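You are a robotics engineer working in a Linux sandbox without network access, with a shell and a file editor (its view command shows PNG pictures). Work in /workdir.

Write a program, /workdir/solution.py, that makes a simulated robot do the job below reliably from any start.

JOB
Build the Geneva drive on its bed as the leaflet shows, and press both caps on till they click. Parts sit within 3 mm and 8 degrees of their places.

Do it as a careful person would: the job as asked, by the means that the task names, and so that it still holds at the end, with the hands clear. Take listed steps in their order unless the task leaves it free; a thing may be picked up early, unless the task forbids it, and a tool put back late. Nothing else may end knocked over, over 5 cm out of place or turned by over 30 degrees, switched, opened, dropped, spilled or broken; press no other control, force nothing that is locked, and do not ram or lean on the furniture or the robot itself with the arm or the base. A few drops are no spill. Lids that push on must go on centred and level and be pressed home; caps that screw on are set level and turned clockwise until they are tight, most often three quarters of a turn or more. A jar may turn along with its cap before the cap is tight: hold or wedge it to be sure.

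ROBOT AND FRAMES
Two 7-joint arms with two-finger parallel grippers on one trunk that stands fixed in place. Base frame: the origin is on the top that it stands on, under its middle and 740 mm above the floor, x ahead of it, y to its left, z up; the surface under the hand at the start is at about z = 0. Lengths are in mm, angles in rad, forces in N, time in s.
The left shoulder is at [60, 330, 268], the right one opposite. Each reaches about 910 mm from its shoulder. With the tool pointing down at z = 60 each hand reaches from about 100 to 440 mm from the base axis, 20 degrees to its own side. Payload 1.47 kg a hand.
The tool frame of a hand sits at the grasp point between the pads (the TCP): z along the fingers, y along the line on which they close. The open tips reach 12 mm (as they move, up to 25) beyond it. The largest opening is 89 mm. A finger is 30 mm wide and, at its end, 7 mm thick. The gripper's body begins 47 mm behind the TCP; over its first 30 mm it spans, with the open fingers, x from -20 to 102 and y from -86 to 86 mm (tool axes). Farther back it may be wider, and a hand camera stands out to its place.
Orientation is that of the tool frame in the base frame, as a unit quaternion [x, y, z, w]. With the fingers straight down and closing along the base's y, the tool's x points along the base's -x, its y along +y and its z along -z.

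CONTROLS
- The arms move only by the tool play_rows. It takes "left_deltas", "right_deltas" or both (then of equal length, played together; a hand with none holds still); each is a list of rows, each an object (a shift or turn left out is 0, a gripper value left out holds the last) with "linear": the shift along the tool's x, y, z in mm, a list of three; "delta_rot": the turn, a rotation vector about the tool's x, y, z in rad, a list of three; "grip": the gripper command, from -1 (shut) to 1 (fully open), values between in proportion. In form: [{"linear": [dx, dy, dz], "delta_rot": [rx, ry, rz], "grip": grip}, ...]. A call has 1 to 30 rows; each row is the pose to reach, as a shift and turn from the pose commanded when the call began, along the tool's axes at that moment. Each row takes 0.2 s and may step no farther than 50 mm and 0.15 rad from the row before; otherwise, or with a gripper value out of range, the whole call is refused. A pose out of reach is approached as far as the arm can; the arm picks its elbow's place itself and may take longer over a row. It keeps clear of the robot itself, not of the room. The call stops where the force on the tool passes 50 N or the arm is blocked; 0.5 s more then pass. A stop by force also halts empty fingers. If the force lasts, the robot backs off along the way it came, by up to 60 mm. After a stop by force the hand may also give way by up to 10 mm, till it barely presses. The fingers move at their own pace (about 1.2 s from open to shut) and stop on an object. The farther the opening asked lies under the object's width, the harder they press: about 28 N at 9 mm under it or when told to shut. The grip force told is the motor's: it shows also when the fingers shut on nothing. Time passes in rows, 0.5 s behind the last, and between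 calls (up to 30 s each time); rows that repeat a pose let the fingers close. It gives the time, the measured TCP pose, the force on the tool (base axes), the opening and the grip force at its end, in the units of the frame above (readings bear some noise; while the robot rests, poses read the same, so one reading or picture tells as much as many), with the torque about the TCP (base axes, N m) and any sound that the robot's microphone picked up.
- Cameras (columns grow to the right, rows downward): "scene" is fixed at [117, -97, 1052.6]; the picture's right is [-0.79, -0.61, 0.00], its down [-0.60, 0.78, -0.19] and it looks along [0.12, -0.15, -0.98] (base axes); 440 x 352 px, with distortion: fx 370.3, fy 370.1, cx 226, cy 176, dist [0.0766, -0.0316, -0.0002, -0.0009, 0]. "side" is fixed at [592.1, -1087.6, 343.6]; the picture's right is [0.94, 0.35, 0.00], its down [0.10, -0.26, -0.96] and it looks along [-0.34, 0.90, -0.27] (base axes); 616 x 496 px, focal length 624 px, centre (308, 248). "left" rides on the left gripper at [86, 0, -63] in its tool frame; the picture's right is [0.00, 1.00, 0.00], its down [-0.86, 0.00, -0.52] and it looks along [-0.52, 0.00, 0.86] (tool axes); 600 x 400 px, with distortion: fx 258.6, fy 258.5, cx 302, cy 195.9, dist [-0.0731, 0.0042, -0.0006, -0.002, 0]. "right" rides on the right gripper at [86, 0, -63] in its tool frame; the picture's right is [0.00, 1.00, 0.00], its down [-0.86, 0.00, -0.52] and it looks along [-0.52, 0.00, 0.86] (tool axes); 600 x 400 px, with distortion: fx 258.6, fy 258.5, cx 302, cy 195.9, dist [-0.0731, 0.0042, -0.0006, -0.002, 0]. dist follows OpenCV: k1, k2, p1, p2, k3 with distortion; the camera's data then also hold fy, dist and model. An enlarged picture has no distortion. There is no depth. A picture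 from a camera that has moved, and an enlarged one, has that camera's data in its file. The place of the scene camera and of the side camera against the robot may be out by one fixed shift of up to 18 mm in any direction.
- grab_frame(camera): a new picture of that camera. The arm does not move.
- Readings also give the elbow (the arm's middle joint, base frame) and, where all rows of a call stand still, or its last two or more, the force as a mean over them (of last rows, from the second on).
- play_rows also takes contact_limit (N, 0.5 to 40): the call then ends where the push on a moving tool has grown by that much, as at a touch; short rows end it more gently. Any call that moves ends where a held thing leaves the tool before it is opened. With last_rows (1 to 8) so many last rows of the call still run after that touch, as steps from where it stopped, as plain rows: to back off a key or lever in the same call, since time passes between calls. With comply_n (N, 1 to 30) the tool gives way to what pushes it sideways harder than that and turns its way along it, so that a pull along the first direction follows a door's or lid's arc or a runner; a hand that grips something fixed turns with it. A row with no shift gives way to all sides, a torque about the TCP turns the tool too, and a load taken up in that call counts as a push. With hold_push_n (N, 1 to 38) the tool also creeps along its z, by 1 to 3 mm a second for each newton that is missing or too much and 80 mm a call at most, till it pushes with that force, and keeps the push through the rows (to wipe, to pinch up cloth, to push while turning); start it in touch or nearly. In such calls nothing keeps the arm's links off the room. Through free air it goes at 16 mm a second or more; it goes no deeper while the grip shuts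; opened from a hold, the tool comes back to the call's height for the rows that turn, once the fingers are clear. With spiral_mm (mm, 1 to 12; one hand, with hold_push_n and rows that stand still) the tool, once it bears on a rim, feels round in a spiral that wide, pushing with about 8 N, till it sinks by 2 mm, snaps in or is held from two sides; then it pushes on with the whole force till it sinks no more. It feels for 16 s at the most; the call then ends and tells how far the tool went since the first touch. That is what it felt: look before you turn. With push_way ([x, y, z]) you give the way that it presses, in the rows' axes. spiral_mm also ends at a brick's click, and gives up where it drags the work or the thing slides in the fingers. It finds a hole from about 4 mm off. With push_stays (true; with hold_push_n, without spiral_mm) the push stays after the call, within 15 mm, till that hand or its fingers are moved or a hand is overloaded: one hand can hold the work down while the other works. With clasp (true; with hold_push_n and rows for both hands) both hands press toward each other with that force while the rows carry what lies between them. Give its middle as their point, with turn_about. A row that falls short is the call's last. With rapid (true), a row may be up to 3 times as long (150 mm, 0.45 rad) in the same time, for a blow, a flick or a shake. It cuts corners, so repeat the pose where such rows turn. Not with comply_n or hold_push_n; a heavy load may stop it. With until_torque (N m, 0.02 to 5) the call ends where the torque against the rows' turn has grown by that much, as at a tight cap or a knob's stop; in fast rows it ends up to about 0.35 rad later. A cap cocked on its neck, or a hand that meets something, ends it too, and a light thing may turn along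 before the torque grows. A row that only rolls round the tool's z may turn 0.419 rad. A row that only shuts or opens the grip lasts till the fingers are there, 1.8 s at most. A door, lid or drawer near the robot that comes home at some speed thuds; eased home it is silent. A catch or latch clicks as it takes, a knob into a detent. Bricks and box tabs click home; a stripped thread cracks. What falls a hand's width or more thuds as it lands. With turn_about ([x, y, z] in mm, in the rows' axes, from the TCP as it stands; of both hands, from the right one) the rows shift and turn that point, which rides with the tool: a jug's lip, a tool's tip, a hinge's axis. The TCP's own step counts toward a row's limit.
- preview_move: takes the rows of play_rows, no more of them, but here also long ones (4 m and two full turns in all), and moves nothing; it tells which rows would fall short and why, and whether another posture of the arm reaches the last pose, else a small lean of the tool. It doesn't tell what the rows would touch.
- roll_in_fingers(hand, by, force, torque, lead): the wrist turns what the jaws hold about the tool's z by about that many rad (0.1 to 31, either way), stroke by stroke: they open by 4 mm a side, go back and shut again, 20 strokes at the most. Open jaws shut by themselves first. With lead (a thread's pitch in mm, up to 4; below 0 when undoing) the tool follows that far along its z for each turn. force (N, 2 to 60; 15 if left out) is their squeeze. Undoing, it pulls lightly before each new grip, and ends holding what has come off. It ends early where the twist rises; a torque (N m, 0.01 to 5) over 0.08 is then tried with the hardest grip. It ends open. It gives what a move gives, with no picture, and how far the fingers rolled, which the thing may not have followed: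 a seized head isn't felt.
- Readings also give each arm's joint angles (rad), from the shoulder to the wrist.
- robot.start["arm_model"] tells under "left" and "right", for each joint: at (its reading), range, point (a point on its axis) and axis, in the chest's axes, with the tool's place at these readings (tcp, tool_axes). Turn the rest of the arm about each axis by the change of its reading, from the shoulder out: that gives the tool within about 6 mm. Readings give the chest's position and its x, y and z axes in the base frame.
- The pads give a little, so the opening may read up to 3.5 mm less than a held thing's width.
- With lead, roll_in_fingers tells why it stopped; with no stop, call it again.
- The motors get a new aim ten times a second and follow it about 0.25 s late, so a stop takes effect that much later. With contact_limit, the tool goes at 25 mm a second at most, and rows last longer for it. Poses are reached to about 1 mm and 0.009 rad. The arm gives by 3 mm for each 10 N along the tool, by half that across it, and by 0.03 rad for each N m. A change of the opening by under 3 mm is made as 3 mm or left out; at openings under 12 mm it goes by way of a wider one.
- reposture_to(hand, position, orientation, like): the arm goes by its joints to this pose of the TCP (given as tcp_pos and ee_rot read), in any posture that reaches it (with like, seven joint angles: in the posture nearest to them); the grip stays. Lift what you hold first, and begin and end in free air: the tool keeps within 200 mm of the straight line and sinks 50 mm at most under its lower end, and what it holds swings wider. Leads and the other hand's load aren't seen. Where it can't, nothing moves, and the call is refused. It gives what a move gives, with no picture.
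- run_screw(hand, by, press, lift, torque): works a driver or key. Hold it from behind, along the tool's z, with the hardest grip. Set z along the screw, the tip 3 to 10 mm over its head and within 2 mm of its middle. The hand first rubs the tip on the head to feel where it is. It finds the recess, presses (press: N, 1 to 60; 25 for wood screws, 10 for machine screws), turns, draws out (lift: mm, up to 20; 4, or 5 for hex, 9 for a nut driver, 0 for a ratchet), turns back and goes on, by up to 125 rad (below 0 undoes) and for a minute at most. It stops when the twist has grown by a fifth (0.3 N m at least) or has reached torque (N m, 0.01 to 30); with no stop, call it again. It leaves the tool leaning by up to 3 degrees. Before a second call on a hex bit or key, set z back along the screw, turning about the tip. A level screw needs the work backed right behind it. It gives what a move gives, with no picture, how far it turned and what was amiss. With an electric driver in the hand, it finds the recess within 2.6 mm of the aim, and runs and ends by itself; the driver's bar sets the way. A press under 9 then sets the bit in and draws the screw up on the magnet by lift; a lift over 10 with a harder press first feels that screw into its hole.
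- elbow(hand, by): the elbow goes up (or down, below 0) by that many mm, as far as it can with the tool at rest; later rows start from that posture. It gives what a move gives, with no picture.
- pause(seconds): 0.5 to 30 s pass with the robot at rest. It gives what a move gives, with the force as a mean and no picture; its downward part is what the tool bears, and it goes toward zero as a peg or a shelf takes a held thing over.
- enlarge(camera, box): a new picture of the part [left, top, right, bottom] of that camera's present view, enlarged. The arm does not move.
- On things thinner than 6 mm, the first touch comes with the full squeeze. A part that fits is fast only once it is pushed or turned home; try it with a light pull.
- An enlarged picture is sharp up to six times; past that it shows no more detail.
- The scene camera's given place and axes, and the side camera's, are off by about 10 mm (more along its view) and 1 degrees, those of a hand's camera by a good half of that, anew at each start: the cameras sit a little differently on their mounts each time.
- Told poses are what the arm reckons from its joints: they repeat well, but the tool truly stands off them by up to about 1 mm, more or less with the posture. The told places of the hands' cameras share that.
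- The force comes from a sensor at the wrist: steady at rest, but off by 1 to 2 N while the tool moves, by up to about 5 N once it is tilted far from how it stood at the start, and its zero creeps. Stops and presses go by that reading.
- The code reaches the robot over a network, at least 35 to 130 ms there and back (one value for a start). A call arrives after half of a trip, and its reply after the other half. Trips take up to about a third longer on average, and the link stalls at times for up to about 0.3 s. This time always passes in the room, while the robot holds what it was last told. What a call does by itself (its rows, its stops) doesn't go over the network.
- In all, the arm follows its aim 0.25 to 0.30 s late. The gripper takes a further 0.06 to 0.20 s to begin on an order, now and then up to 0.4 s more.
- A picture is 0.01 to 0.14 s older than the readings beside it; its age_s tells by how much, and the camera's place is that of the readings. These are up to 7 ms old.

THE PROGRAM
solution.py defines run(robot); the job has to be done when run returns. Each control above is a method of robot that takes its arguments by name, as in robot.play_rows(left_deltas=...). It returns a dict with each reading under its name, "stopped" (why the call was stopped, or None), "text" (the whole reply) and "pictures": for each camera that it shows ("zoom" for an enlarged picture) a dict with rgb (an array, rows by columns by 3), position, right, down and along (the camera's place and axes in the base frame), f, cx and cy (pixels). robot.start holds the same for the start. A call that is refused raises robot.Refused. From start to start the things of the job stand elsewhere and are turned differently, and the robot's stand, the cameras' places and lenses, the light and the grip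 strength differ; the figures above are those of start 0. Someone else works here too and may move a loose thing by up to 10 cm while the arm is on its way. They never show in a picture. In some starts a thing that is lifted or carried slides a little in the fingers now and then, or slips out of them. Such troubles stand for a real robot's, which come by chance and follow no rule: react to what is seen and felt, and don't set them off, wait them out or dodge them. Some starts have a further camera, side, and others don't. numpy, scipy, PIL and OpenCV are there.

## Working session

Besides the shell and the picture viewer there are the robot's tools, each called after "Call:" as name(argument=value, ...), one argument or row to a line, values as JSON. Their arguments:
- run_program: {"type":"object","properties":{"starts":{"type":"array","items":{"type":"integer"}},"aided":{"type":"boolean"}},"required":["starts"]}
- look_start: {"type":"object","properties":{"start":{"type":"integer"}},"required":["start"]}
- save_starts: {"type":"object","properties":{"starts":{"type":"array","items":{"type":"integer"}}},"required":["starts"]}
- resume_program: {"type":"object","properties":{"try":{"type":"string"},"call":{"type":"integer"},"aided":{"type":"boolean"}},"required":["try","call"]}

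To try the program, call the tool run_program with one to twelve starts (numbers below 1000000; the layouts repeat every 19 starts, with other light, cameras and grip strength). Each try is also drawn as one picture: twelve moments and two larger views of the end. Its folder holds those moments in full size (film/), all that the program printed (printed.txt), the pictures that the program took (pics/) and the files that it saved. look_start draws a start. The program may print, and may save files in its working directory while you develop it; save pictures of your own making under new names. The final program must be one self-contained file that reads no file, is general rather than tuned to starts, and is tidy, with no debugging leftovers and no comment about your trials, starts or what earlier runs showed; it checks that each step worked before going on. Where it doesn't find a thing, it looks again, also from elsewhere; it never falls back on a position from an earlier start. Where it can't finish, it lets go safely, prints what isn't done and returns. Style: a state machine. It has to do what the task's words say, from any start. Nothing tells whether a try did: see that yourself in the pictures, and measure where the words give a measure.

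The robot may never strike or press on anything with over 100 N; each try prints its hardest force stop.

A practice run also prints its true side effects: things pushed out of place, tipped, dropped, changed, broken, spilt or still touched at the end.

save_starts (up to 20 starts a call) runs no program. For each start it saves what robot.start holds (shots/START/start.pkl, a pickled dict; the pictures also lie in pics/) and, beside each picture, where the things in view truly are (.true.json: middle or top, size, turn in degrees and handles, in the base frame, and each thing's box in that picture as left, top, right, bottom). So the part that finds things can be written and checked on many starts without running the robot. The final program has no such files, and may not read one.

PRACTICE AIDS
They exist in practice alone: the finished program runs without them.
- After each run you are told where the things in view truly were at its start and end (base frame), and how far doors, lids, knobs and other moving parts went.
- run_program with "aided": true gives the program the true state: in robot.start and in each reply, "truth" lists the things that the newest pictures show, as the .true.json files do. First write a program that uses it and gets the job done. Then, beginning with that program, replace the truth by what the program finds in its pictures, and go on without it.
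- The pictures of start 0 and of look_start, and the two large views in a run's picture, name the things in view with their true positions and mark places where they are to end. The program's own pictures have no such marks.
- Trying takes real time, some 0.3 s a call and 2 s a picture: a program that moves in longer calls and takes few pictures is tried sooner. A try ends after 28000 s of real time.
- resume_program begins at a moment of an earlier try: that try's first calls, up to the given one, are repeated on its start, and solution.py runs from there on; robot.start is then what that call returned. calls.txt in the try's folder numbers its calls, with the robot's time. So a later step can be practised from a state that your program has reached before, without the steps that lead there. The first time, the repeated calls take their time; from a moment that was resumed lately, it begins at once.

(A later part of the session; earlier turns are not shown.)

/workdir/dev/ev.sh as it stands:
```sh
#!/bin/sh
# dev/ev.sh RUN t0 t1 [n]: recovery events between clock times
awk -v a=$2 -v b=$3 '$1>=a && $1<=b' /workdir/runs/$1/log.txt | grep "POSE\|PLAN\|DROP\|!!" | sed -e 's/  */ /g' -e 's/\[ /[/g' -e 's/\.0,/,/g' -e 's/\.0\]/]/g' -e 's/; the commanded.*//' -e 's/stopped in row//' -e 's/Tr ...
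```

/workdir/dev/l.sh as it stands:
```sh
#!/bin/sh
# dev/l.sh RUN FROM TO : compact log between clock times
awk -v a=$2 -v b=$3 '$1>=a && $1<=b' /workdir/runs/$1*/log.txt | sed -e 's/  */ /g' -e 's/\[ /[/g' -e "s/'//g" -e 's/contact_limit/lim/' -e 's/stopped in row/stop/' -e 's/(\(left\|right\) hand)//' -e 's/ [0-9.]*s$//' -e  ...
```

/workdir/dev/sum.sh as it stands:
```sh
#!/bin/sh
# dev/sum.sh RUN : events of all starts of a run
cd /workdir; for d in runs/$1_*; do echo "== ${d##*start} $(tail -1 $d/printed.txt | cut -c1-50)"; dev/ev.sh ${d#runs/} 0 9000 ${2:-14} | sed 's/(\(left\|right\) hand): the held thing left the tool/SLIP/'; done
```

Call:
run_program(
  starts=[132,133,134,135,136,137,138,139,140,141,142,143],
  aided=true,
)

```text
start 132: the program ran to its end; ended at 479 s after 404 calls; force stops 0; side effects: none; picture: runs/035_start132/film.png
truly, at the start (base frame, mm): drive bed middle [400.0, 5.0, 38.0], turned 0.0 degrees; short collar middle [423.0, 104.0, 4.0], turned 113.0 degrees; tall collar middle [388.0, -164.0, 9.0], turned 96.0 degrees; crank wheel middle [175.0, 34.0, 22.0], turned 60.0 degrees; pin roller middle [346.0, -94.0, 5.0], turned 175.0 degrees; star wheel middle [602.0, 112.0, 17.0], turned 100.0 degrees; crank handle middle [364.0, -244.0, 20.0], turned 88.0 degrees; index dial middle [423.0, 196.0, 5.0], turned 94.0 degrees; dial pointer middle [328.0, 181.0, 34.0], turned -21.0 degrees; post cap middle [696.0, -30.0, 8.0], turned -65.0 degrees; post cap middle [581.0, -81.0, 8.0], turned 78.0 degrees; pointer block middle [327.0, 181.0, 11.0], turned -21.0 degrees; leaflet middle [433.0, 346.0, 133.0], turned -2.0 degrees
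truly, at the end (base frame, mm): drive bed middle [400.0, 5.0, 38.0], turned 0.0 degrees; short collar middle [348.0, 5.0, 19.0], turned 112.0 degrees; tall collar middle [418.0, 5.0, 24.0], turned 92.0 degrees; crank wheel middle [348.0, 5.0, 45.0], turned -180.0 degrees; pin roller middle [314.0, 5.0, 36.0], turned -116.0 degrees; star wheel middle [418.0, 5.0, 49.0], turned 121.0 degrees; crank handle middle [334.0, 5.0, 76.0], turned -180.0 degrees; index dial middle [418.0, 5.0, 61.0], turned -179.0 degrees; dial pointer middle [470.0, 5.0, 41.0], turned 0.0 degrees; post cap middle [418.0, 5.0, 74.0], turned -57.0 degrees; post cap middle [348.0, 5.0, 74.0], turned 90.0 degrees
The Geneva drive is built.

start 133: the program ran to its end; ended at 554 s after 432 calls; force stops 0; side effects: none; picture: runs/035_start133/film.png
truly, at the start (base frame, mm): drive bed middle [322.0, -333.0, 38.0], turned -125.0 degrees; short collar middle [166.0, 140.0, 4.0], turned 165.0 degrees; tall collar middle [447.0, -77.0, 9.0], turned -101.0 degrees; crank wheel middle [173.0, -5.0, 22.0], turned -137.0 degrees; pin roller middle [291.0, -170.0, 5.0], turned 36.0 degrees; star wheel middle [564.0, -427.0, 17.0], turned -37.0 degrees; crank handle middle [103.0, -174.0, 20.0], turned -180.0 degrees; index dial middle [454.0, -214.0, 5.0], turned 61.0 degrees; dial pointer middle [339.0, 2.0, 33.0], turned -29.0 degrees; post cap middle [541.0, -214.0, 8.0], turned -89.0 degrees; post cap middle [454.0, -599.0, 8.0], turned -78.0 degrees; leaflet middle [588.0, 12.0, 133.0], turned -46.0 degrees; pointer block middle [337.0, 3.0, 11.0], turned -29.0 degrees
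truly, at the end (base frame, mm): drive bed middle [322.0, -333.0, 38.0], turned -125.0 degrees; short collar middle [352.0, -290.0, 19.0], turned 134.0 degrees; tall collar middle [312.0, -348.0, 24.0], turned -91.0 degrees; crank wheel middle [352.0, -291.0, 45.0], turned 54.0 degrees; pin roller middle [372.0, -262.0, 36.0], turned 56.0 degrees; star wheel middle [312.0, -348.0, 49.0], turned -5.0 degrees; crank handle middle [360.0, -280.0, 76.0], turned 54.0 degrees; index dial middle [312.0, -348.0, 61.0], turned 54.0 degrees; dial pointer middle [282.0, -390.0, 41.0], turned -125.0 degrees; post cap middle [312.0, -348.0, 74.0], turned -93.0 degrees; post cap middle [352.0, -291.0, 74.0], turned -6.0 degrees
The Geneva drive is built.

start 134: the program ran to its end; ended at 550 s after 449 calls; force stops 0; side effects: none; picture: runs/035_start134/film.png
truly, at the start (base frame, mm): drive bed middle [369.0, -357.0, 38.0], turned 49.0 degrees; short collar middle [56.0, -104.0, 4.0], turned 52.0 degrees; tall collar middle [559.0, -546.0, 9.0], turned -110.0 degrees; crank wheel middle [280.0, -97.0, 22.0], turned 94.0 degrees; pin roller middle [224.0, -314.0, 5.0], turned 168.0 degrees; star wheel middle [620.0, -368.0, 17.0], turned 125.0 degrees; crank handle middle [307.0, -226.0, 20.0], turned -29.0 degrees; index dial middle [404.0, -557.0, 5.0], turned -57.0 degrees; dial pointer middle [326.0, 17.0, 34.0], turned -40.0 degrees; post cap middle [504.0, -475.0, 8.0], turned 97.0 degrees; post cap middle [444.0, -458.0, 8.0], turned -12.0 degrees; leaflet middle [534.0, 46.0, 133.0], turned -48.0 degrees; pointer block middle [325.0, 18.0, 11.0], turned -40.0 degrees
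truly, at the end (base frame, mm): drive bed middle [369.0, -357.0, 38.0], turned 49.0 degrees; short collar middle [335.0, -396.0, 19.0], turned 43.0 degrees; tall collar middle [381.0, -343.0, 24.0], turned -86.0 degrees; crank wheel middle [335.0, -396.0, 45.0], turned -130.0 degrees; pin roller middle [313.0, -423.0, 36.0], turned -173.0 degrees; star wheel middle [382.0, -343.0, 49.0], turned 109.0 degrees; crank handle middle [327.0, -407.0, 76.0], turned -130.0 degrees; index dial middle [381.0, -343.0, 61.0], turned -10.0 degrees; dial pointer middle [415.0, -304.0, 41.0], turned 50.0 degrees; post cap middle [336.0, -396.0, 74.0], turned 151.0 degrees; post cap middle [381.0, -343.0, 74.0], turned -3.0 degrees
The Geneva drive is built.

start 135: the program ran to its end; ended at 506 s after 436 calls; force stops 0; side effects: none; picture: runs/035_start135/film.png
truly, at the start (base frame, mm): drive bed middle [330.0, -248.0, 38.0], turned 129.0 degrees; short collar middle [158.0, -332.0, 4.0], turned -101.0 degrees; tall collar middle [540.0, -550.0, 9.0], turned 115.0 degrees; crank wheel middle [124.0, 183.0, 22.0], turned 121.0 degrees; pin roller middle [223.0, -104.0, 5.0], turned 69.0 degrees; star wheel middle [594.0, -340.0, 17.0], turned -160.0 degrees; crank handle middle [166.0, -90.0, 20.0], turned 28.0 degrees; index dial middle [581.0, -175.0, 5.0], turned -44.0 degrees; dial pointer middle [434.0, -41.0, 34.0], turned -22.0 degrees; post cap middle [521.0, -437.0, 8.0], turned -168.0 degrees; post cap middle [385.0, -438.0, 8.0], turned 22.0 degrees; leaflet middle [567.0, 63.0, 133.0], turned -47.0 degrees; pointer block middle [433.0, -40.0, 11.0], turned -22.0 degrees
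truly, at the end (base frame, mm): drive bed middle [330.0, -248.0, 38.0], turned 129.0 degrees; short collar middle [363.0, -288.0, 19.0], turned -88.0 degrees; tall collar middle [319.0, -233.0, 24.0], turned 141.0 degrees; crank wheel middle [363.0, -288.0, 45.0], turned -52.0 degrees; pin roller middle [384.0, -315.0, 36.0], turned 5.0 degrees; star wheel middle [319.0, -234.0, 49.0], turned -171.0 degrees; crank handle middle [371.0, -299.0, 76.0], turned -52.0 degrees; index dial middle [319.0, -234.0, 61.0], turned 69.0 degrees; dial pointer middle [287.0, -193.0, 41.0], turned 128.0 degrees; post cap middle [319.0, -234.0, 74.0], turned -154.0 degrees; post cap middle [363.0, -288.0, 74.0], turned 4.0 degrees
The Geneva drive is built.

start 136: the program ran to its end; ended at 825 s after 666 calls; force stops 0; side effects: none; picture: runs/035_start136/film.png
truly, at the start (base frame, mm): drive bed middle [357.0, -209.0, 38.0], turned -45.0 degrees; short collar middle [238.0, 141.0, 4.0], turned 98.0 degrees; tall collar middle [237.0, -307.0, 9.0], turned -94.0 degrees; crank wheel middle [100.0, -154.0, 22.0], turned -145.0 degrees; pin roller middle [92.0, 124.0, 5.0], turned -66.0 degrees; star wheel middle [530.0, -321.0, 17.0], turned -45.0 degrees; crank handle middle [191.0, -234.0, 20.0], turned -23.0 degrees; index dial middle [254.0, -18.0, 5.0], turned -128.0 degrees; dial pointer middle [356.0, -3.0, 33.0], turned -30.0 degrees; post cap middle [411.0, -91.0, 8.0], turned -1.0 degrees; post cap middle [415.0, -537.0, 8.0], turned 176.0 degrees; leaflet middle [584.0, 12.0, 133.0], turned -40.0 degrees; pointer block middle [355.0, -2.0, 11.0], turned -30.0 degrees
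truly, at the end (base frame, mm): drive bed middle [357.0, -209.0, 38.0], turned -45.0 degrees; short collar middle [320.0, -172.0, 19.0], turned 94.0 degrees; tall collar middle [370.0, -221.0, 24.0], turned -3.0 degrees; crank wheel middle [321.0, -172.0, 45.0], turned 135.0 degrees; star wheel middle [370.0, -221.0, 49.0], turned -45.0 degrees; crank handle middle [311.0, -162.0, 76.0], turned 135.0 degrees; index dial middle [370.0, -221.0, 61.0], turned -165.0 degrees; dial pointer middle [406.0, -258.0, 41.0], turned -45.0 degrees; post cap middle [320.0, -172.0, 74.0], turned -63.0 degrees; post cap middle [370.0, -221.0, 74.0], turned -151.0 degrees
The Geneva drive is built.

start 137: the program ran to its end; ended at 606 s after 466 calls; force stops 0; side effects: none; picture: runs/035_start137/film.png
truly, at the start (base frame, mm): drive bed middle [389.0, 35.0, 38.0], turned 3.0 degrees; short collar middle [712.0, -32.0, 4.0], turned 43.0 degrees; tall collar middle [591.0, -142.0, 9.0], turned 58.0 degrees; crank wheel middle [71.0, 138.0, 22.0], turned 38.0 degrees; pin roller middle [226.0, 135.0, 5.0], turned -139.0 degrees; star wheel middle [811.0, 16.0, 17.0], turned 88.0 degrees; crank handle middle [371.0, -133.0, 20.0], turned -131.0 degrees; index dial middle [557.0, 87.0, 5.0], turned 159.0 degrees; dial pointer middle [371.0, 167.0, 34.0], turned 17.0 degrees; post cap middle [675.0, -99.0, 8.0], turned -154.0 degrees; post cap middle [691.0, 54.0, 8.0], turned 132.0 degrees; pointer block middle [370.0, 166.0, 11.0], turned 17.0 degrees; leaflet middle [572.0, 329.0, 133.0], turned 0.0 degrees
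truly, at the end (base frame, mm): drive bed middle [389.0, 35.0, 38.0], turned 3.0 degrees; short collar middle [338.0, 32.0, 19.0], turned 108.0 degrees; tall collar middle [408.0, 35.0, 24.0], turned 48.0 degrees; crank wheel middle [338.0, 32.0, 45.0], turned -177.0 degrees; star wheel middle [407.0, 35.0, 49.0], turned 123.0 degrees; crank handle middle [324.0, 31.0, 76.0], turned -177.0 degrees; index dial middle [408.0, 36.0, 61.0], turned -177.0 degrees; dial pointer middle [459.0, 39.0, 41.0], turned 2.0 degrees; post cap middle [337.0, 32.0, 74.0], turned -118.0 degrees; post cap middle [407.0, 36.0, 74.0], turned 136.0 degrees
The Geneva drive is built.

start 138: the program ran to its end; ended at 487 s after 418 calls; force stops 0; side effects: none; picture: runs/035_start138/film.png
truly, at the start (base frame, mm): drive bed middle [355.0, -192.0, 38.0], turned -38.0 degrees; short collar middle [132.0, -224.0, 4.0], turned 40.0 degrees; tall collar middle [491.0, -535.0, 9.0], turned -8.0 degrees; crank wheel middle [185.0, 142.0, 22.0], turned 68.0 degrees; pin roller middle [196.0, -121.0, 5.0], turned 161.0 degrees; star wheel middle [590.0, -249.0, 17.0], turned 139.0 degrees; crank handle middle [125.0, 17.0, 20.0], turned 62.0 degrees; index dial middle [413.0, -425.0, 5.0], turned 171.0 degrees; dial pointer middle [271.0, 53.0, 34.0], turned -59.0 degrees; post cap middle [216.0, -236.0, 8.0], turned 35.0 degrees; post cap middle [529.0, -363.0, 8.0], turned 3.0 degrees; leaflet middle [551.0, 66.0, 133.0], turned -43.0 degrees; pointer block middle [271.0, 55.0, 11.0], turned -59.0 degrees
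truly, at the end (base frame, mm): drive bed middle [355.0, -192.0, 38.0], turned -38.0 degrees; short collar middle [314.0, -160.0, 19.0], turned 36.0 degrees; tall collar middle [369.0, -203.0, 24.0], turned 16.0 degrees; crank wheel middle [314.0, -160.0, 45.0], turned 141.0 degrees; pin roller middle [287.0, -139.0, 36.0], turned 83.0 degrees; star wheel middle [369.0, -203.0, 49.0], turned 142.0 degrees; crank handle middle [303.0, -151.0, 76.0], turned 141.0 degrees; index dial middle [370.0, -203.0, 61.0], turned -157.0 degrees; dial pointer middle [411.0, -234.0, 41.0], turned -38.0 degrees; post cap middle [314.0, -160.0, 74.0], turned -83.0 degrees; post cap middle [370.0, -203.0, 74.0], turned 9.0 degrees
The Geneva drive is built.

start 139: the program ran to its end; ended at 519 s after 412 calls; force stops 0; side effects: none; picture: runs/035_start139/film.png
truly, at the start (base frame, mm): drive bed middle [244.0, -219.0, 38.0], turned -134.0 degrees; short collar middle [407.0, -116.0, 4.0], turned 63.0 degrees; tall collar middle [369.0, -81.0, 9.0], turned 114.0 degrees; crank wheel middle [176.0, 81.0, 22.0], turned -144.0 degrees; pin roller middle [253.0, -62.0, 5.0], turned 45.0 degrees; star wheel middle [508.0, -319.0, 17.0], turned 52.0 degrees; crank handle middle [102.0, -110.0, 20.0], turned 147.0 degrees; index dial middle [332.0, -428.0, 5.0], turned 52.0 degrees; dial pointer middle [318.0, -16.0, 34.0], turned -40.0 degrees; post cap middle [455.0, -527.0, 8.0], turned 133.0 degrees; post cap middle [458.0, -93.0, 8.0], turned 44.0 degrees; leaflet middle [592.0, 1.0, 133.0], turned -47.0 degrees; pointer block middle [317.0, -15.0, 11.0], turned -40.0 degrees
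truly, at the end (base frame, mm): drive bed middle [244.0, -219.0, 38.0], turned -134.0 degrees; short collar middle [280.0, -182.0, 19.0], turned 84.0 degrees; tall collar middle [231.0, -232.0, 24.0], turned 132.0 degrees; crank wheel middle [280.0, -182.0, 45.0], turned 46.0 degrees; pin roller middle [304.0, -156.0, 36.0], turned 33.0 degrees; star wheel middle [231.0, -232.0, 49.0], turned 46.0 degrees; crank handle middle [289.0, -172.0, 76.0], turned 46.0 degrees; index dial middle [231.0, -233.0, 61.0], turned 46.0 degrees; dial pointer middle [195.0, -269.0, 41.0], turned -134.0 degrees; post cap middle [280.0, -182.0, 74.0], turned -163.0 degrees; post cap middle [231.0, -232.0, 74.0], turned 72.0 degrees
The Geneva drive is built.

start 140: the program ran to its end; ended at 498 s after 408 calls; force stops 0; side effects: none; picture: runs/035_start140/film.png
truly, at the start (base frame, mm): drive bed middle [488.0, -67.0, 38.0], turned 91.0 degrees; short collar middle [620.0, 90.0, 4.0], turned -168.0 degrees; tall collar middle [704.0, 50.0, 9.0], turned -107.0 degrees; crank wheel middle [228.0, -1.0, 22.0], turned -63.0 degrees; pin roller middle [363.0, -144.0, 5.0], turned -53.0 degrees; star wheel middle [858.0, 10.0, 17.0], turned -21.0 degrees; crank handle middle [478.0, -307.0, 20.0], turned -41.0 degrees; index dial middle [699.0, -88.0, 5.0], turned -49.0 degrees; dial pointer middle [358.0, 82.0, 34.0], turned 1.0 degrees; post cap middle [822.0, -248.0, 8.0], turned -103.0 degrees; post cap middle [597.0, -88.0, 8.0], turned -56.0 degrees; pointer block middle [356.0, 82.0, 11.0], turned 1.0 degrees; leaflet middle [571.0, 258.0, 133.0], turned -2.0 degrees
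truly, at the end (base frame, mm): drive bed middle [488.0, -67.0, 38.0], turned 91.0 degrees; short collar middle [489.0, -119.0, 19.0], turned -169.0 degrees; tall collar middle [487.0, -49.0, 24.0], turned -46.0 degrees; crank wheel middle [489.0, -119.0, 45.0], turned -88.0 degrees; pin roller middle [490.0, -154.0, 36.0], turned 16.0 degrees; star wheel middle [487.0, -49.0, 49.0], turned -88.0 degrees; crank handle middle [490.0, -133.0, 76.0], turned -88.0 degrees; index dial middle [487.0, -49.0, 61.0], turned -28.0 degrees; dial pointer middle [486.0, 1.0, 40.0], turned 91.0 degrees; post cap middle [489.0, -119.0, 74.0], turned -29.0 degrees; post cap middle [487.0, -49.0, 74.0], turned -57.0 degrees
The Geneva drive is built.

start 141: the program ran to its end; ended at 633 s after 479 calls; force stops 0; side effects: none; picture: runs/035_start141/film.png
truly, at the start (base frame, mm): drive bed middle [500.0, 5.0, 38.0], turned 0.0 degrees; short collar middle [316.0, -248.0, 4.0], turned -34.0 degrees; tall collar middle [611.0, -129.0, 9.0], turned -39.0 degrees; crank wheel middle [220.0, 83.0, 22.0], turned -155.0 degrees; pin roller middle [290.0, -54.0, 5.0], turned -105.0 degrees; star wheel middle [797.0, -120.0, 17.0], turned -169.0 degrees; crank handle middle [458.0, -199.0, 20.0], turned -88.0 degrees; index dial middle [529.0, 147.0, 5.0], turned 85.0 degrees; dial pointer middle [380.0, 144.0, 33.0], turned 13.0 degrees; post cap middle [456.0, -117.0, 8.0], turned -11.0 degrees; post cap middle [685.0, 102.0, 8.0], turned -164.0 degrees; leaflet middle [596.0, 324.0, 133.0], turned 7.0 degrees; pointer block middle [378.0, 143.0, 11.0], turned 13.0 degrees
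truly, at the end (base frame, mm): drive bed middle [500.0, 5.0, 38.0], turned 0.0 degrees; short collar middle [448.0, 5.0, 19.0], turned -29.0 degrees; tall collar middle [518.0, 5.0, 24.0], turned -6.0 degrees; crank wheel middle [448.0, 5.0, 45.0], turned -179.0 degrees; pin roller middle [413.0, 5.0, 36.0], turned -46.0 degrees; star wheel middle [518.0, 5.0, 49.0], turned -180.0 degrees; crank handle middle [433.0, 5.0, 76.0], turned -179.0 degrees; index dial middle [518.0, 5.0, 61.0], turned 60.0 degrees; dial pointer middle [570.0, 5.0, 41.0], turned 1.0 degrees; post cap middle [518.0, 5.0, 74.0], turned -11.0 degrees; post cap middle [448.0, 5.0, 74.0], turned -166.0 degrees
The Geneva drive is built.

start 142: the program ran to its end; ended at 543 s after 439 calls; force stops 0; side effects: none; picture: runs/035_start142/film.png
truly, at the start (base frame, mm): drive bed middle [395.0, -155.0, 38.0], turned 38.0 degrees; short collar middle [260.0, -127.0, 4.0], turned 120.0 degrees; tall collar middle [597.0, -317.0, 9.0], turned 60.0 degrees; crank wheel middle [144.0, -83.0, 22.0], turned 101.0 degrees; pin roller middle [232.0, -226.0, 5.0], turned -89.0 degrees; star wheel middle [308.0, -394.0, 17.0], turned 65.0 degrees; crank handle middle [90.0, 115.0, 20.0], turned 73.0 degrees; index dial middle [513.0, -370.0, 5.0], turned 47.0 degrees; dial pointer middle [270.0, 20.0, 34.0], turned -33.0 degrees; post cap middle [433.0, -352.0, 8.0], turned -154.0 degrees; post cap middle [607.0, -483.0, 8.0], turned -145.0 degrees; leaflet middle [523.0, 46.0, 133.0], turned -46.0 degrees; pointer block middle [269.0, 21.0, 11.0], turned -33.0 degrees
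truly, at the end (base frame, mm): drive bed middle [395.0, -155.0, 38.0], turned 38.0 degrees; short collar middle [354.0, -187.0, 19.0], turned 128.0 degrees; tall collar middle [409.0, -144.0, 24.0], turned 67.0 degrees; crank wheel middle [354.0, -187.0, 45.0], turned -141.0 degrees; pin roller middle [327.0, -208.0, 36.0], turned -91.0 degrees; star wheel middle [409.0, -144.0, 49.0], turned 98.0 degrees; crank handle middle [344.0, -195.0, 76.0], turned -141.0 degrees; index dial middle [410.0, -144.0, 61.0], turned 38.0 degrees; dial pointer middle [450.0, -112.0, 41.0], turned 38.0 degrees; post cap middle [354.0, -187.0, 74.0], turned -132.0 degrees; post cap middle [409.0, -144.0, 74.0], turned -112.0 degrees
The Geneva drive is built.

start 143: the program ran to its end; ended at 606 s after 516 calls; force stops 0; side effects: none; picture: runs/035_start143/film.png
truly, at the start (base frame, mm): drive bed middle [435.0, 172.0, 38.0], turned 70.0 degrees; short collar middle [600.0, 7.0, 4.0], turned -119.0 degrees; tall collar middle [275.0, 165.0, 9.0], turned -76.0 degrees; crank wheel middle [670.0, 187.0, 22.0], turned 83.0 degrees; pin roller middle [740.0, 43.0, 5.0], turned -39.0 degrees; star wheel middle [226.0, 17.0, 17.0], turned 175.0 degrees; crank handle middle [518.0, -35.0, 20.0], turned -93.0 degrees; index dial middle [408.0, -60.0, 5.0], turned 109.0 degrees; dial pointer middle [638.0, -63.0, 34.0], turned -167.0 degrees; post cap middle [223.0, 113.0, 8.0], turned -10.0 degrees; post cap middle [435.0, 2.0, 8.0], turned -62.0 degrees; leaflet middle [564.0, -280.0, 133.0], turned -179.0 degrees; pointer block middle [640.0, -62.0, 11.0], turned -167.0 degrees
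truly, at the end (base frame, mm): drive bed middle [435.0, 172.0, 38.0], turned 70.0 degrees; short collar middle [418.0, 123.0, 19.0], turned -159.0 degrees; tall collar middle [442.0, 189.0, 24.0], turned -87.0 degrees; crank wheel middle [418.0, 123.0, 45.0], turned -109.0 degrees; pin roller middle [406.0, 89.0, 36.0], turned -122.0 degrees; star wheel middle [441.0, 189.0, 49.0], turned -170.0 degrees; crank handle middle [413.0, 109.0, 76.0], turned -109.0 degrees; index dial middle [441.0, 189.0, 61.0], turned 130.0 degrees; dial pointer middle [459.0, 237.0, 41.0], turned 70.0 degrees; post cap middle [418.0, 123.0, 74.0], turned -41.0 degrees; post cap middle [441.0, 189.0, 74.0], turned -55.0 degrees
The Geneva drive is built.
```

```bash
cd /workdir; rm -rf src_035; cp -r src src_035; dev/sum.sh 035; grep -h "roller" runs/035_start136/log.txt | grep fit | tail -2 | cut -c1-150;  grep -h "roller" runs/035_start137/log.txt | grep fit | tail -2 | cut -c1-150; df -h /workdir | tail -1
```

```text
== 132 The Geneva drive is built.
== 133 The Geneva drive is built.
== 134 The Geneva drive is built.
 155 #126 POSE29 tall collar 0.78 at [524 -605 8.5] tilt 0 true [([525, -605, 9], 0)]
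== 135 The Geneva drive is built.
== 136 The Geneva drive is built.
 144 #116 !!  5 SLIP
 167 #138 POSE31 tall collar 0.31 at [417 -270 20.3] tilt 13 true [([358, -717, 13], 90)]
 233 #192 POSE38 tall collar 0.72 at [358 -717 12.9] tilt 90 true [([358, -717, 13], 90)]
 233 #192 PLAN  8 end tilt 63 part 19
 294 #236 POSE45 tall collar 0.70 at [310 -496 8.5] tilt 0 true [([311, -496, 9], 0)]
 423 #332 POSE69 roller 0.69 at [184 157 5. ] tilt 0 true [([184, 159, 5], 0)]
 438 #336 !! the arm fell short
 462 #369 !! the arm fell short
 496 #396 POSE73 roller 0.69 at [184 157 5. ] tilt 0 true [([184, 159, 5], 0)]
 523 #414 !! the arm fell short
== 137 The Geneva drive is built.
 151 #114 !!  1 SLIP
 172 #136 POSE29 tall collar 0.74 at [581 -144 12.9] tilt 0 true [([582, -145, 9], 0)]
 372 #292 POSE72 handle 0.69 at [334 -176 20. ] tilt 0 true [([334, -177, 20], 0)]
== 138 The Geneva drive is built.
== 139 The Geneva drive is built.
== 140 The Geneva drive is built.
== 141 The Geneva drive is built.
 113 #83 !!  4 SLIP
 137 #105 POSE22 short collar 0.75 at [381 -160 4. ] tilt 0 true [([383, -160, 4], 0)]
== 142 The Geneva drive is built.
 114 #90 POSE18 short collar 0.75 at [241 -182 4. ] tilt 0 true [([241, -183, 4], 0)]
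== 143 The Geneva drive is built.
 116 #96 !! it stops 57 mm short
 130 #112 !! it stops 54 mm short
 144 #128 !! it stops 53 mm short
 174 #158 POSE38 short collar 0.77 at [540 86 4. ] tilt 0 true [([541, 87, 4], 0)]
 561.6 #451   fit80 roller 0.85 moved [ 0.   0.1 -0.2] [ 0.2 -0.   0.2] err [ 0.2 -0.8  0.1] 0.0 tilt 2 0.1s
 571.9 #461   fit85 roller 0.71 moved [-0.1  0.   0.2] [-0.3 -0.1  1. ] err [ 0.5 -1.1  0.2] 0.0 tilt 0 0.1s
 286.4 #223   fit53 roller 0.84 moved [ 0.1 -0.3 -0.2] [ 0.  -0.1  0.5] err [-1.1 -0.1 -0.4] 0.0 tilt 1 0.1s
 296.2 #233   fit58 roller 0.66 moved [ 0.  -0.1  0.3] [-0.2  0.4 -0.6] err [-0.1 -0.1  0.7] 0.0 tilt 0 0.1s
/dev/vda        252G   12G   70G  15% /
```

View /workdir/runs/035_start137/film.png

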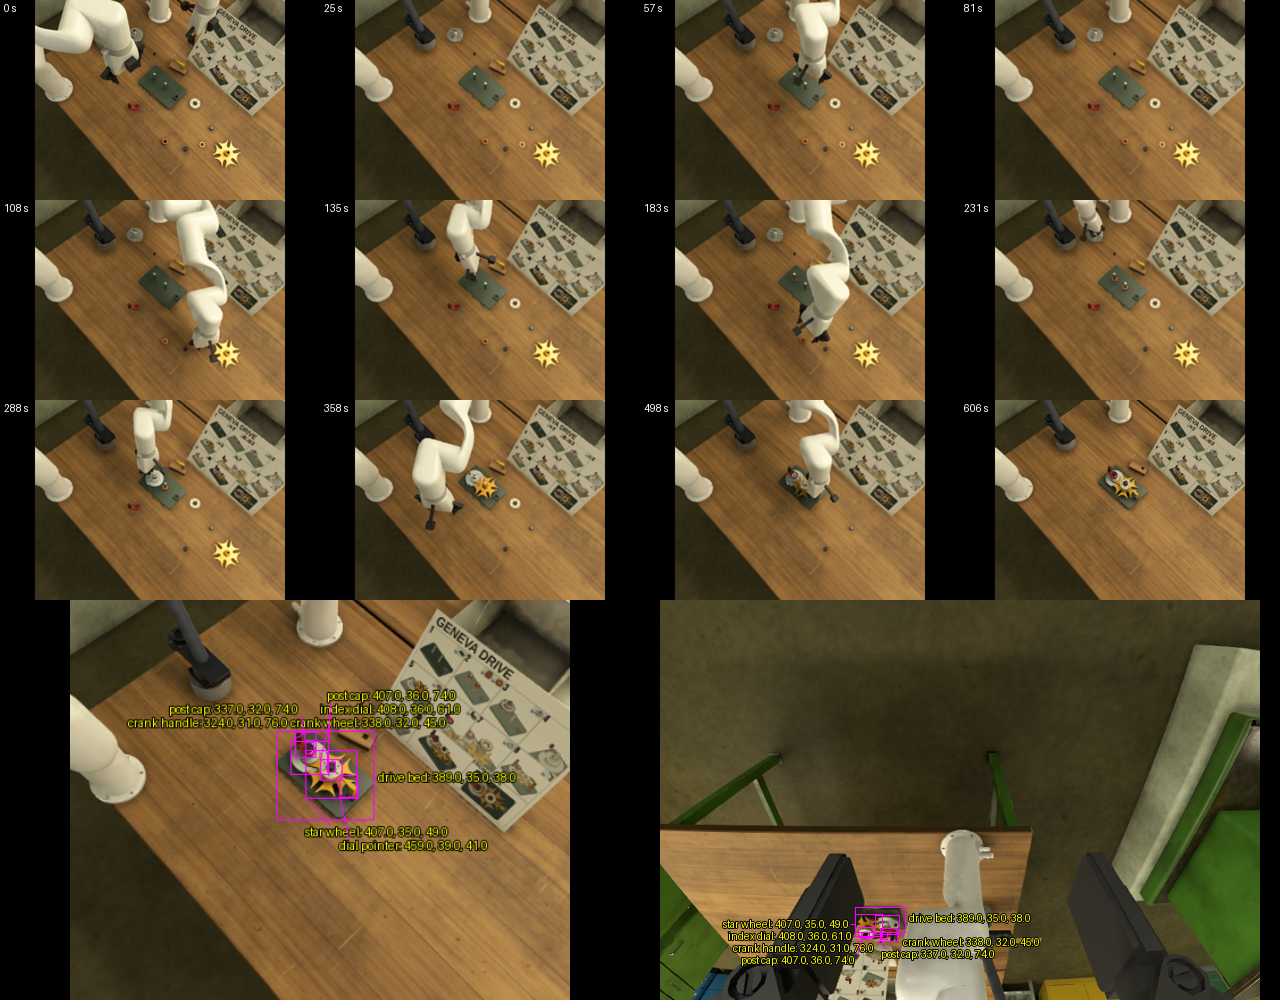

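```bash
cd /workdir; dev/l.sh 035_start143 96 146 200 | sed 's/; the commanded.*got//' | grep -v "bed 0"
```

```text
 99.1 #75 play l 7 [-0.3 -0.4 88.6] {lim: 5} p [599.8 4.8 26.3] F [0.4 -0.4 0.2] o 36.7 
 99.1 #76 fit18 short collar 0.83 moved [0. 0. 0.] [0. 0. -5.] err [-0.8 -1.7 0. ] 0.0 tilt 0
 100.1 #77 play l 1 [-0.7 -0.2 -0.3] p [599.1 5.2 26.9] F [0.3 -0.2 0.2] o 36.7 
 101.7 #78 play l 2 [0. -0. 0.] p [599.1 5.2 26.9] F [0.4 -0.3 0.2] o 26.1 
 102.9 #79 play l 3 [0. 0. -23.] p [598.6 5.6 49.9] F [0.5 -0.5 -0.7] o 26.1 
 102.9 #79 CARRY short collar 
 104.2 #81 play l 2 [-85.8 -4.3 -0.3] p [527.2 52.5 51.2] F [0.6 -0.5 -0.3] o 26.1 
 105.8 #82 play l 5 [-0. 0. -63.8] p [526.7 52.3 113.8] F [0.5 -0.4 -0.2] o 26.1 
 107.6 #84 play l 5 [-128.9 8.2 -10.8] p [417.5 121.8 125.1] F [0.5 -0.3 -0.4] o 26.1 
 107.6 #85 fit19 short collar 0.89 moved [-0.3 -0.4 -0.1] [0.6 0.9 1.3] err [-0.7 -1.6 0.1] 0.0 tilt 0
 107.6 #86 ALIGN short collar 
 108.9 #87 play l 1 [0.3 -0.1 10.1] p [418.5 121.4 115. ] F [0.3 -0.5 -0.3] o 26.1 rel [0.7 -0.4 73. ] [0.1 -0.1 0.2]
 109.7 #89 play l 1 [-0.8 0.4 4. ] {lim: 5} p [417. 121.3 111. ] F [0.8 -0.3 -0.3] o 26.1 rel [-0.3 0.7 69. ] [0.1 -0.1 0.1]
 109.7 #90 fit21 short collar 0.88 moved [-0.1 -0.3 -0.2] [-0. -0.4 -0.1] err [0. -1.7 -0.1] 0.0 tilt 1
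 109.7 #91 INSERT short collar 
 111.2 #92 play l 2 [0.5 -1.1 4.8] {lim: 5} p [418.7 121.7 105.6] F [0.3 -0.5 -0.9] o 26.1 rel [0.4 -0.3 63.4] [-0.3 -0.1 0. ]
 114.1 #93 play l 14 [-0.3 -0.1 13.4] {comply_n: 1, lim: 8} p [418.1 122. 99. ] F [0.4 -0.6 -0.3] o 26.1 stop 12 : LIMIT rel
 115.2 #94 play l 9 [-1. -0.3 43.8] {comply_n: 1, lim: 12} p [418.6 121.4 96.8] F [0.7 -1. -0.3] o 26.1 stop 3 : LIMIT rel [
 116.5 #95 play l 20 [-0.5 -0.1 19.7] {comply_n: 1, lim: 5} p [418.6 121.1 95.8] F [0.8 -1.1 0.3] o 26.1 stop 4 : LIMIT rel 
 116.5 #96 fit23 short collar 0.57 moved [-0.6 0.9 3.9] [3.8 2. -0.7] err [-0.1 -1.2 1.6] 0.0 tilt 19
 116.5 #96 !! Trouble it stops 57.5 mm short
 116.5 #96 RECOVER short collar 
 118.8 #97 paus l 0 {seconds: 1.5} p [418.6 121.1 95.8] F [0.6 -0.8 -0. ] o 26.1 
 120.2 #98 play l 4 [0.4 0.1 -16.4] p [418.6 121.3 112.6] F [0.8 -0.3 -0.5] o 26.1 
 120.2 #98 CARRY short collar 
 121.5 #100 play l 3 [-0.7 -0.1 -8.7] p [418.5 122.5 121.4] F [0.4 -0.5 -0.6] o 26.1 
 121.5 #101 fit24 short collar 0.56 moved [-0.5 0.1 -0.5] [-0.5 -0.2 0.7] err [-1. -1. 1.7] 0.0 tilt 15
 121.5 #102 ALIGN short collar 
 122.8 #103 play l 1 [-0.6 0.1 9.6] p [418.2 121.4 111.7] F [0.3 -0.7 -0.2] o 26.1 rel [0.1 0.6 72.9] [0.3 0.1 0. ]
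 123.6 #105 play l 1 [-0.6 -0.7 3.9] {lim: 5} p [418.1 122.4 107.7] F [0.5 -0.3 0. ] o 26.1 rel [-0.4 -0. 68.9] [-0.1 -0.3 0.1]
 123.6 #106 fit26 short collar 0.54 moved [0.1 0.5 -0.6] [-0. 0.1 0.3] err [-1.3 -0.4 0.4] 0.0 tilt 15
 123.6 #107 INSERT short collar 
 125.1 #108 play l 2 [0.7 0.1 4.3] {lim: 5} p [418.6 122. 103.4] F [0.6 -0.4 -0.5] o 26.1 rel [-0.6 -0.3 64. ] [0.3 0.2 -0.1]
 127.7 #109 play l 14 [-1.1 -0.3 13.9] {comply_n: 1, lim: 8} p [418.8 121.8 97. ] F [0.1 0. 0.4] o 26.1 stop 11 : LIMIT rel 
 128.8 #110 play l 9 [-3.4 -1. 44.4] {comply_n: 1, lim: 12} p [419.2 121.2 96.6] F [1.4 -1.6 0.2] o 26.1 stop 3 : LIMIT rel 
 130.6 #111 play l 20 [-1.6 -0.5 19.9] {comply_n: 1, lim: 5} p [419.2 120.9 93.9] F [1.4 -1.2 0.5] o 26.1 stop 7 : LIMIT rel
 130.6 #112 fit28 short collar 0.55 moved [-0.3 0.1 0.1] [0.4 1.6 0.2] err [-0.6 -0.7 -1.3] 0.0 tilt 36
 130.6 #112 !! Trouble it stops 54.6 mm short
 130.6 #112 RECOVER short collar 
 132.9 #113 paus l 0 {seconds: 1.5} p [419.2 120.9 93.9] F [1.1 -0.8 0.4] o 26.1 
 134.5 #114 play l 5 [1.5 0.4 -18.8] p [419.1 121. 112.8] F [0.5 -0.4 -0.6] o 26.1 
 134.5 #114 CARRY short collar 
 135.9 #116 play l 3 [-0.1 0.3 -9.6] p [418.3 121.6 122.7] F [0.4 -0.5 -0.6] o 26.1 
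 135.9 #117 fit29 short collar 0.51 moved [-0.5 -0.2 1.7] [2.5 0.7 0.1] err [-1.3 -0.4 0.2] 0.0 tilt 34
 135.9 #118 ALIGN short collar 
 137.1 #119 play l 1 [-2.2 -0.7 11.9] p [418.6 123. 110.2] F [0.4 -0.7 0.1] o 26.1 rel [0. -0.7 72.6] [0.2 -0.1 -0.1]
 138.0 #121 play l 1 [-0.6 0.5 3.6] {lim: 5} p [417.9 122. 106.8] F [0.2 -0.7 -0.2] o 26.1 rel [0.3 0.7 69.2] [-0.2 0.2 -0.2]
 138.0 #122 fit31 short collar 0.50 moved [0.2 0.4 0.2] [0.3 0. -0.2] err [-1.4 -0.4 0.6] 0.0 tilt 32
 138.0 #123 INSERT short collar 
 139.4 #124 play l 2 [-1. -0.7 5.3] {lim: 5} p [418.3 122.5 101.3] F [0.7 -0.7 -0.2] o 26.1 rel [0.1 -0.1 63.9] [0. 0.2 0.1]
 142.5 #125 play l 14 [-2. -0.5 13.8] {comply_n: 1, lim: 8} p [418.3 122.4 94.2] F [0.5 -0.6 0.4] o 26.1 stop 13 : LIMIT rel
 143.5 #126 play l 9 [-6.4 -1.5 43.3] {comply_n: 1, lim: 12} p [418.6 122.2 94. ] F [1.4 -1.2 -0.4] o 26.1 stop 3 : LIMIT re
 144.5 #127 play l 20 [-2.9 -0.7 19.4] {comply_n: 1, lim: 5} p [418.4 122.2 93.4] F [0.9 -0.9 0.6] o 26.1 stop 3 : LIMIT rel
 144.5 #128 fit33 short collar 0.53 moved [0.1 -0.2 -2.2] [-2.2 -0.4 -0.5] err [-0.8 -0.4 -2. ] 0.0 tilt 34
 144.5 #128 !! Trouble it stops 53.8 mm short
 144.5 #128 RECOVER short collar 
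```

```bash
cd /workdir; dev/l.sh 035_start136 423 545 190 | grep -v "bed 0" | head -70
```

```text
 423.8 #331 elbo r 0 {by: 200} p [188.4 70.8 178.3] F [0. 0.1 0. ] o 88.9 q [1.2 -0.1 -0.4 2.7 -1.5 -0.5] {right hand out of reach, approached as far as the arm can: row 1} 
 423.8 #332 POSE69 roller 0.69 at [184.5 157.9 5. ] tilt 0 true [([184.0, 159.0, 5.0], 0)]
 423.8 #332 CHOOSE roller 
 423.8 #332 APPROACH roller right pick [503.1 -82. -11.5] place [296.8 -68.1]
 436.8 #334 play r 10 [44.3 -3.6 -26.1] p [184.9 82.7 227.4] F [0.4 0.4 0. ] o 88.9 q [-0.7 -0.8 1.5 1.9 -2.4 -1.1] 
 437.7 #335 elbo r 0 {by: 200} p [184.8 82.6 227.8] F [0.3 0.2 0. ] o 88.9 q [-0.7 -0.8 1.5 1.9 -2.4 -1.1] {right hand out of reach, approached as far as the arm can: row 1} 
 438.9 #336 play r 10 [26.4 -48.1 121.1] p [182.4 85.6 228.4] F [0. 0.2 -0.1] o 88.9 q [-0.9 -1.1 1.4 1.8 -2.1 -1.5] {right hand out of reach, approached as far as the arm can: "row 3 (row 3
 438.9 #336 !! Trouble the arm fell short
 438.9 #336 RECOVER roller 
 441.0 #337 paus r 0 {seconds: 1.5} p [182.4 85.5 228.5] F [0. 0.2 0. ] o 88.9 q [-0.9 -1.1 1.4 1.8 -2.1 -1.5] 
 441.0 #337 RELOCATE roller 
 441.0 #338 PREV (row 2: joint 6, 7 at its end (1 is at the shoulder); short by 30.0 mm and 0.0 rad; another posture of the arm reaches the last pose)
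 441.0 #339 PREV (row 2: joint 6, 7 at its end (1 is at the shoulder); short by 30.0 mm and 0.0 rad; another posture of the arm reaches the last pose)
 441.0 #340 PREV (row 4: joint 6, 7 at its end (1 is at the shoulder); short by 9.0 mm and 0.0 rad; another posture of the arm reaches the last pose)
 441.0 #341 PREV (row 2: joint 6, 7 at its end (1 is at the shoulder); short by 32.0 mm and 0.0 rad; another posture of the arm reaches the last pose)
 441.0 #342 PREV (row 2: joint 6, 7 at its end (1 is at the shoulder); short by 32.0 mm and 0.0 rad; another posture of the arm reaches the last pose)
 441.0 #343 PREV (row 4: joint 6, 7 at its end (1 is at the shoulder); short by 42.0 mm and 0.0 rad; another posture of the arm reaches the last pose)
 441.0 #344 PREV (row 2: joint 6, 7 at its end (1 is at the shoulder); short by 35.0 mm and 0.0 rad; another posture of the arm reaches the last pose)
 441.0 #345 PREV (row 2: joint 6, 7 at its end (1 is at the shoulder); short by 35.0 mm and 0.0 rad; another posture of the arm reaches the last pose)
 441.0 #346 PREV (row 3: joint 6, 7 at its end (1 is at the shoulder); short by 20.0 mm and 0.0 rad; another posture of the arm reaches the last pose)
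 441.0 #347 PREV (row 2: joint 6, 7 at its end (1 is at the shoulder); short by 30.0 mm and 0.0 rad; another posture of the arm reaches the last pose)
 441.0 #348 PREV (row 5: joint 6, 7 at its end (1 is at the shoulder); short by 37.0 mm and 0.052 rad; another posture of the arm reaches the last pose)
 441.0 #349 PREV (row 2: joint 6, 7 at its end (1 is at the shoulder); short by 30.0 mm and 0.0 rad; another posture of the arm reaches the last pose)
 441.0 #350 PREV (row 2: joint 6, 7 at its end (1 is at the shoulder); short by 10.0 mm and 0.0 rad; another posture of the arm reaches the last pose)
 444.6 #352 play r 7 [-73.2 75.3 -77.9] p [146.1 -21.8 293.9] F [-0.3 0.2 -0.2] o 88.9 q [-0.2 -1. 0.8 2.3 -2.2 -1.2] 
 445.9 #353 elbo r 0 {by: 200} p [145.9 -21.7 294.4] F [-0.4 0. 0.2] o 88.9 q [0.3 -0.7 0.7 2.3 -2.7 -1. ] {right hand out of reach, approached as far as the arm can: row 1} 
 447.8 #354 play r 6 [50.6 -31.1 26.8] p [156.5 43.3 292.9] F [0. 0.4 0. ] o 88.9 q [0.7 -0.5 0.3 2.4 -2.4 -0.6] 
 447.8 #355 PREV (row 10: joint 6, 7 at its end (1 is at the shoulder); short by 23.0 mm and 0.07 rad; another posture of the arm reaches the last pose)
 447.8 #356 PREV (row 10: joint 6, 7 at its end (1 is at the shoulder); short by 19.0 mm and 0.052 rad; another posture of the arm reaches the last pose)
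 447.8 #357 PREV (row 10: joint 5, 6, 7 at its end (1 is at the shoulder); short by 39.0 mm and 0.14 rad; another posture of the arm reaches the last pose)
 447.8 #358 PREV (row 8: joint 5, 6, 7 at its end (1 is at the shoulder); short by 40.0 mm and 0.14 rad; another posture of the arm reaches the last pose)
 447.8 #359 PREV (row 9: joint 5, 6, 7 at its end (1 is at the shoulder); short by 85.0 mm and 0.244 rad; another posture of the arm reaches the last pose)
 447.8 #360 PREV (row 16: joint 1, 5, 6, 7 at its end (1 is at the shoulder); short by 32.0 mm and 0.087 rad; another posture of the arm reaches the last pose)
 447.8 #361 PREV (row 6: joint 6 at its end (1 is at the shoulder); short by 26.0 mm and 0.087 rad; another posture of the arm reaches the last pose)
 447.8 #362 PREV (row 4: joint 6 at its end (1 is at the shoulder); short by 27.0 mm and 0.07 rad; another posture of the arm reaches the last pose)
 447.8 #363 PREV (row 12: joint 5, 6, 7 at its end (1 is at the shoulder); short by 9.0 mm and 0.035 rad; another posture of the arm reaches the last pose)
 447.8 #364 PREV (row 11: joint 1, 6 at its end (1 is at the shoulder); short by 24.0 mm and 0.07 rad; another posture of the arm reaches the last pose)
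 447.8 #365 PREV (row 10: joint 6, 7 at its end (1 is at the shoulder); short by 41.0 mm and 0.105 rad; another posture of the arm reaches the last pose)
 447.8 #366 PREV (row 8: joint 5, 6, 7 at its end (1 is at the shoulder); short by 10.0 mm and 0.035 rad; another posture of the arm reaches the last pose)
 452.6 #367 play r 11 [35.9 287.3 -184.7] p [408.6 -131.6 447.9] F [-0.1 0.4 -0.2] o 88.9 q [-0.8 -0.4 0.9 1.6 -2.6 -1.2] 
 455.5 #368 play r 11 [-152.2 375. -150.2] p [444.3 -496.4 482.4] F [0. -0.2 -0.1] o 88.9 q [-3.1 -0.3 2.3 0.9 -2.8 -1.7] {right hand out of reach, approached as far as the arm can: row 10 (
 462.7 #369 repo r 0 p [60.9 -777.2 524.6] F [0.3 0.1 -0.2] o 88.9 
 462.7 #369 !! Trouble the arm fell short
 462.7 #369 RECOVER roller 
 462.7 #369 SURVEY roller 
 462.7 #378 stock70 
 462.7 #378 LEADS70 roller last [184. 158.] 0.54[184. 160.] 0.41[422. -272.] 0.27[316. -834.] 0.26[340. -842.] 0.25[262. -17.] 0.25[404. -94.] 0.99[184. 160.] 0.43[842. 104.] 0.42[418. 388.]
 462.7 #378 CHOOSE roller 
 462.7 #378 EXAMINE roller 
 468.6 #380 play r 10 [-166.4 -350.8 -0.5] p [410.2 -610.8 524.5] F [-0.1 0. 0.1] o 88.9 
 472.0 #381 play r 10 [-107.2 -416.5 -26. ] p [487.3 -187. 522.9] F [0. 0.3 0. ] o 88.9 q [-0.6 -0.4 0.5 1.7 0.6 1.5] 
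 475.2 #382 play r 9 [18.1 -390.9 8.7] p [214.4 93.4 525.4] F [0.2 0.1 0. ] o 88.9 q [-0.1 -0.5 0.6 1.8 1.1 1.6] 
 476.5 #383 elbo r 0 {by: 200} p [214.5 93.3 525.2] F [0.4 0.1 -0.1] o 88.9 q [0.4 -0.4 0.4 1.8 0.9 1.4] {right hand out of reach, approached as far as the arm can: row 1} 
 478.6 #384 repo r 0 p [214.5 92.9 525.6] F [0.3 0.1 0. ] o 88.9 q [0.9 -0.4 0. 1.9 0.7 1.3] 
 481.1 #385 play r 9 [-290. -4.4 280.5] p [210.9 91.8 121.2] F [0.4 0.1 0.2] o 88.9 q [1. -0. 0. 2.6 1.5 0.6] 
 484.1 #388 play r 11 [59.7 24.4 -34.7] p [228. 117. 188.7] F [-0.4 0.3 0.2] o 88.9 q [0.2 -0.2 1. 2.4 0.1 0.5] 
 486.7 #389 play r 10 [26.7 -3.5 12.1] p [244.9 140.6 188. ] F [0.1 0.3 0.1] o 88.9 q [0.2 0.3 1.1 2. -0.3 1.1] 
 487.9 #390 elbo r 0 {by: 200} p [244.9 140.6 188.2] F [0.2 0.3 0. ] o 88.9 q [0.3 0.3 1. 2. -0.3 1. ] {right hand out of reach, approached as far as the arm can: row 1} 
 490.9 #393 play r 10 [-18.9 40.1 -50.1] p [216.2 107.2 238.2] F [0.3 0.3 0.2] o 88.9 q [0.4 -0.4 0.8 2.4 0.1 0.7] 
 493.5 #394 play r 10 [-63.4 10.6 38.7] p [187.9 72.4 177.6] F [0.6 0. -0.1] o 88.9 q [2.2 -0.5 -0.9 2.9 0.8 -0.2] 
 496.2 #395 elbo r 0 {by: 200} p [188.1 72.4 178.1] F [0.2 0.1 0.2] o 88.9 q [2. -0.3 -1.2 2.7 -1.4 -0.3] {right hand out of reach, approached as far as the arm can: row 1} 
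 496.2 #396 POSE73 roller 0.69 at [184.4 157.7 5. ] tilt 0 true [([184.0, 159.0, 5.0], 0)]
 496.2 #396 CHOOSE roller 
 496.2 #396 APPROACH roller right pick [503.3 -148.5 0. ] place [298. -82.6]
 508.9 #398 play r 10 [76.9 -5.3 -64.4] p [182.4 79.5 277.3] F [0.1 -0.1 0.2] o 88.9 q [-0.3 -0.8 1.2 2. -2.4 -1. ] 
 509.8 #399 elbo r 0 {by: 200} p [182.1 79.5 278. ] F [0.1 0.1 -0.1] o 88.9 q [-0.3 -0.8 1.2 2. -2.4 -1. ] {right hand out of reach, approached as far as the arm can: row 1} 
 510.9 #400 play r 10 [1. -13.3 0.5] p [182. 81.8 277.4] F [0.1 0.3 0. ] o 88.9 q [-0.5 -1. 1.2 1.9 -2.2 -1.2] {right hand out of reach, approached as far as the arm can: "row 2 (row 2: the 
 510.9 #401 PREV (row 1: the arm would meet the robots body; short by 36.0 mm and 0.0 rad; another posture of the arm reaches the last pose)
 510.9 #402 PREV (row 2: the arm would meet the robots body; short by 77.0 mm and 0.0 rad; another posture of the arm reaches the last pose)
 510.9 #403 PREV (row 3: joint 6, 7 at its end (1 is at the shoulder); short by 43.0 mm and 0.0 rad; another posture of the arm reaches the last pose)
```

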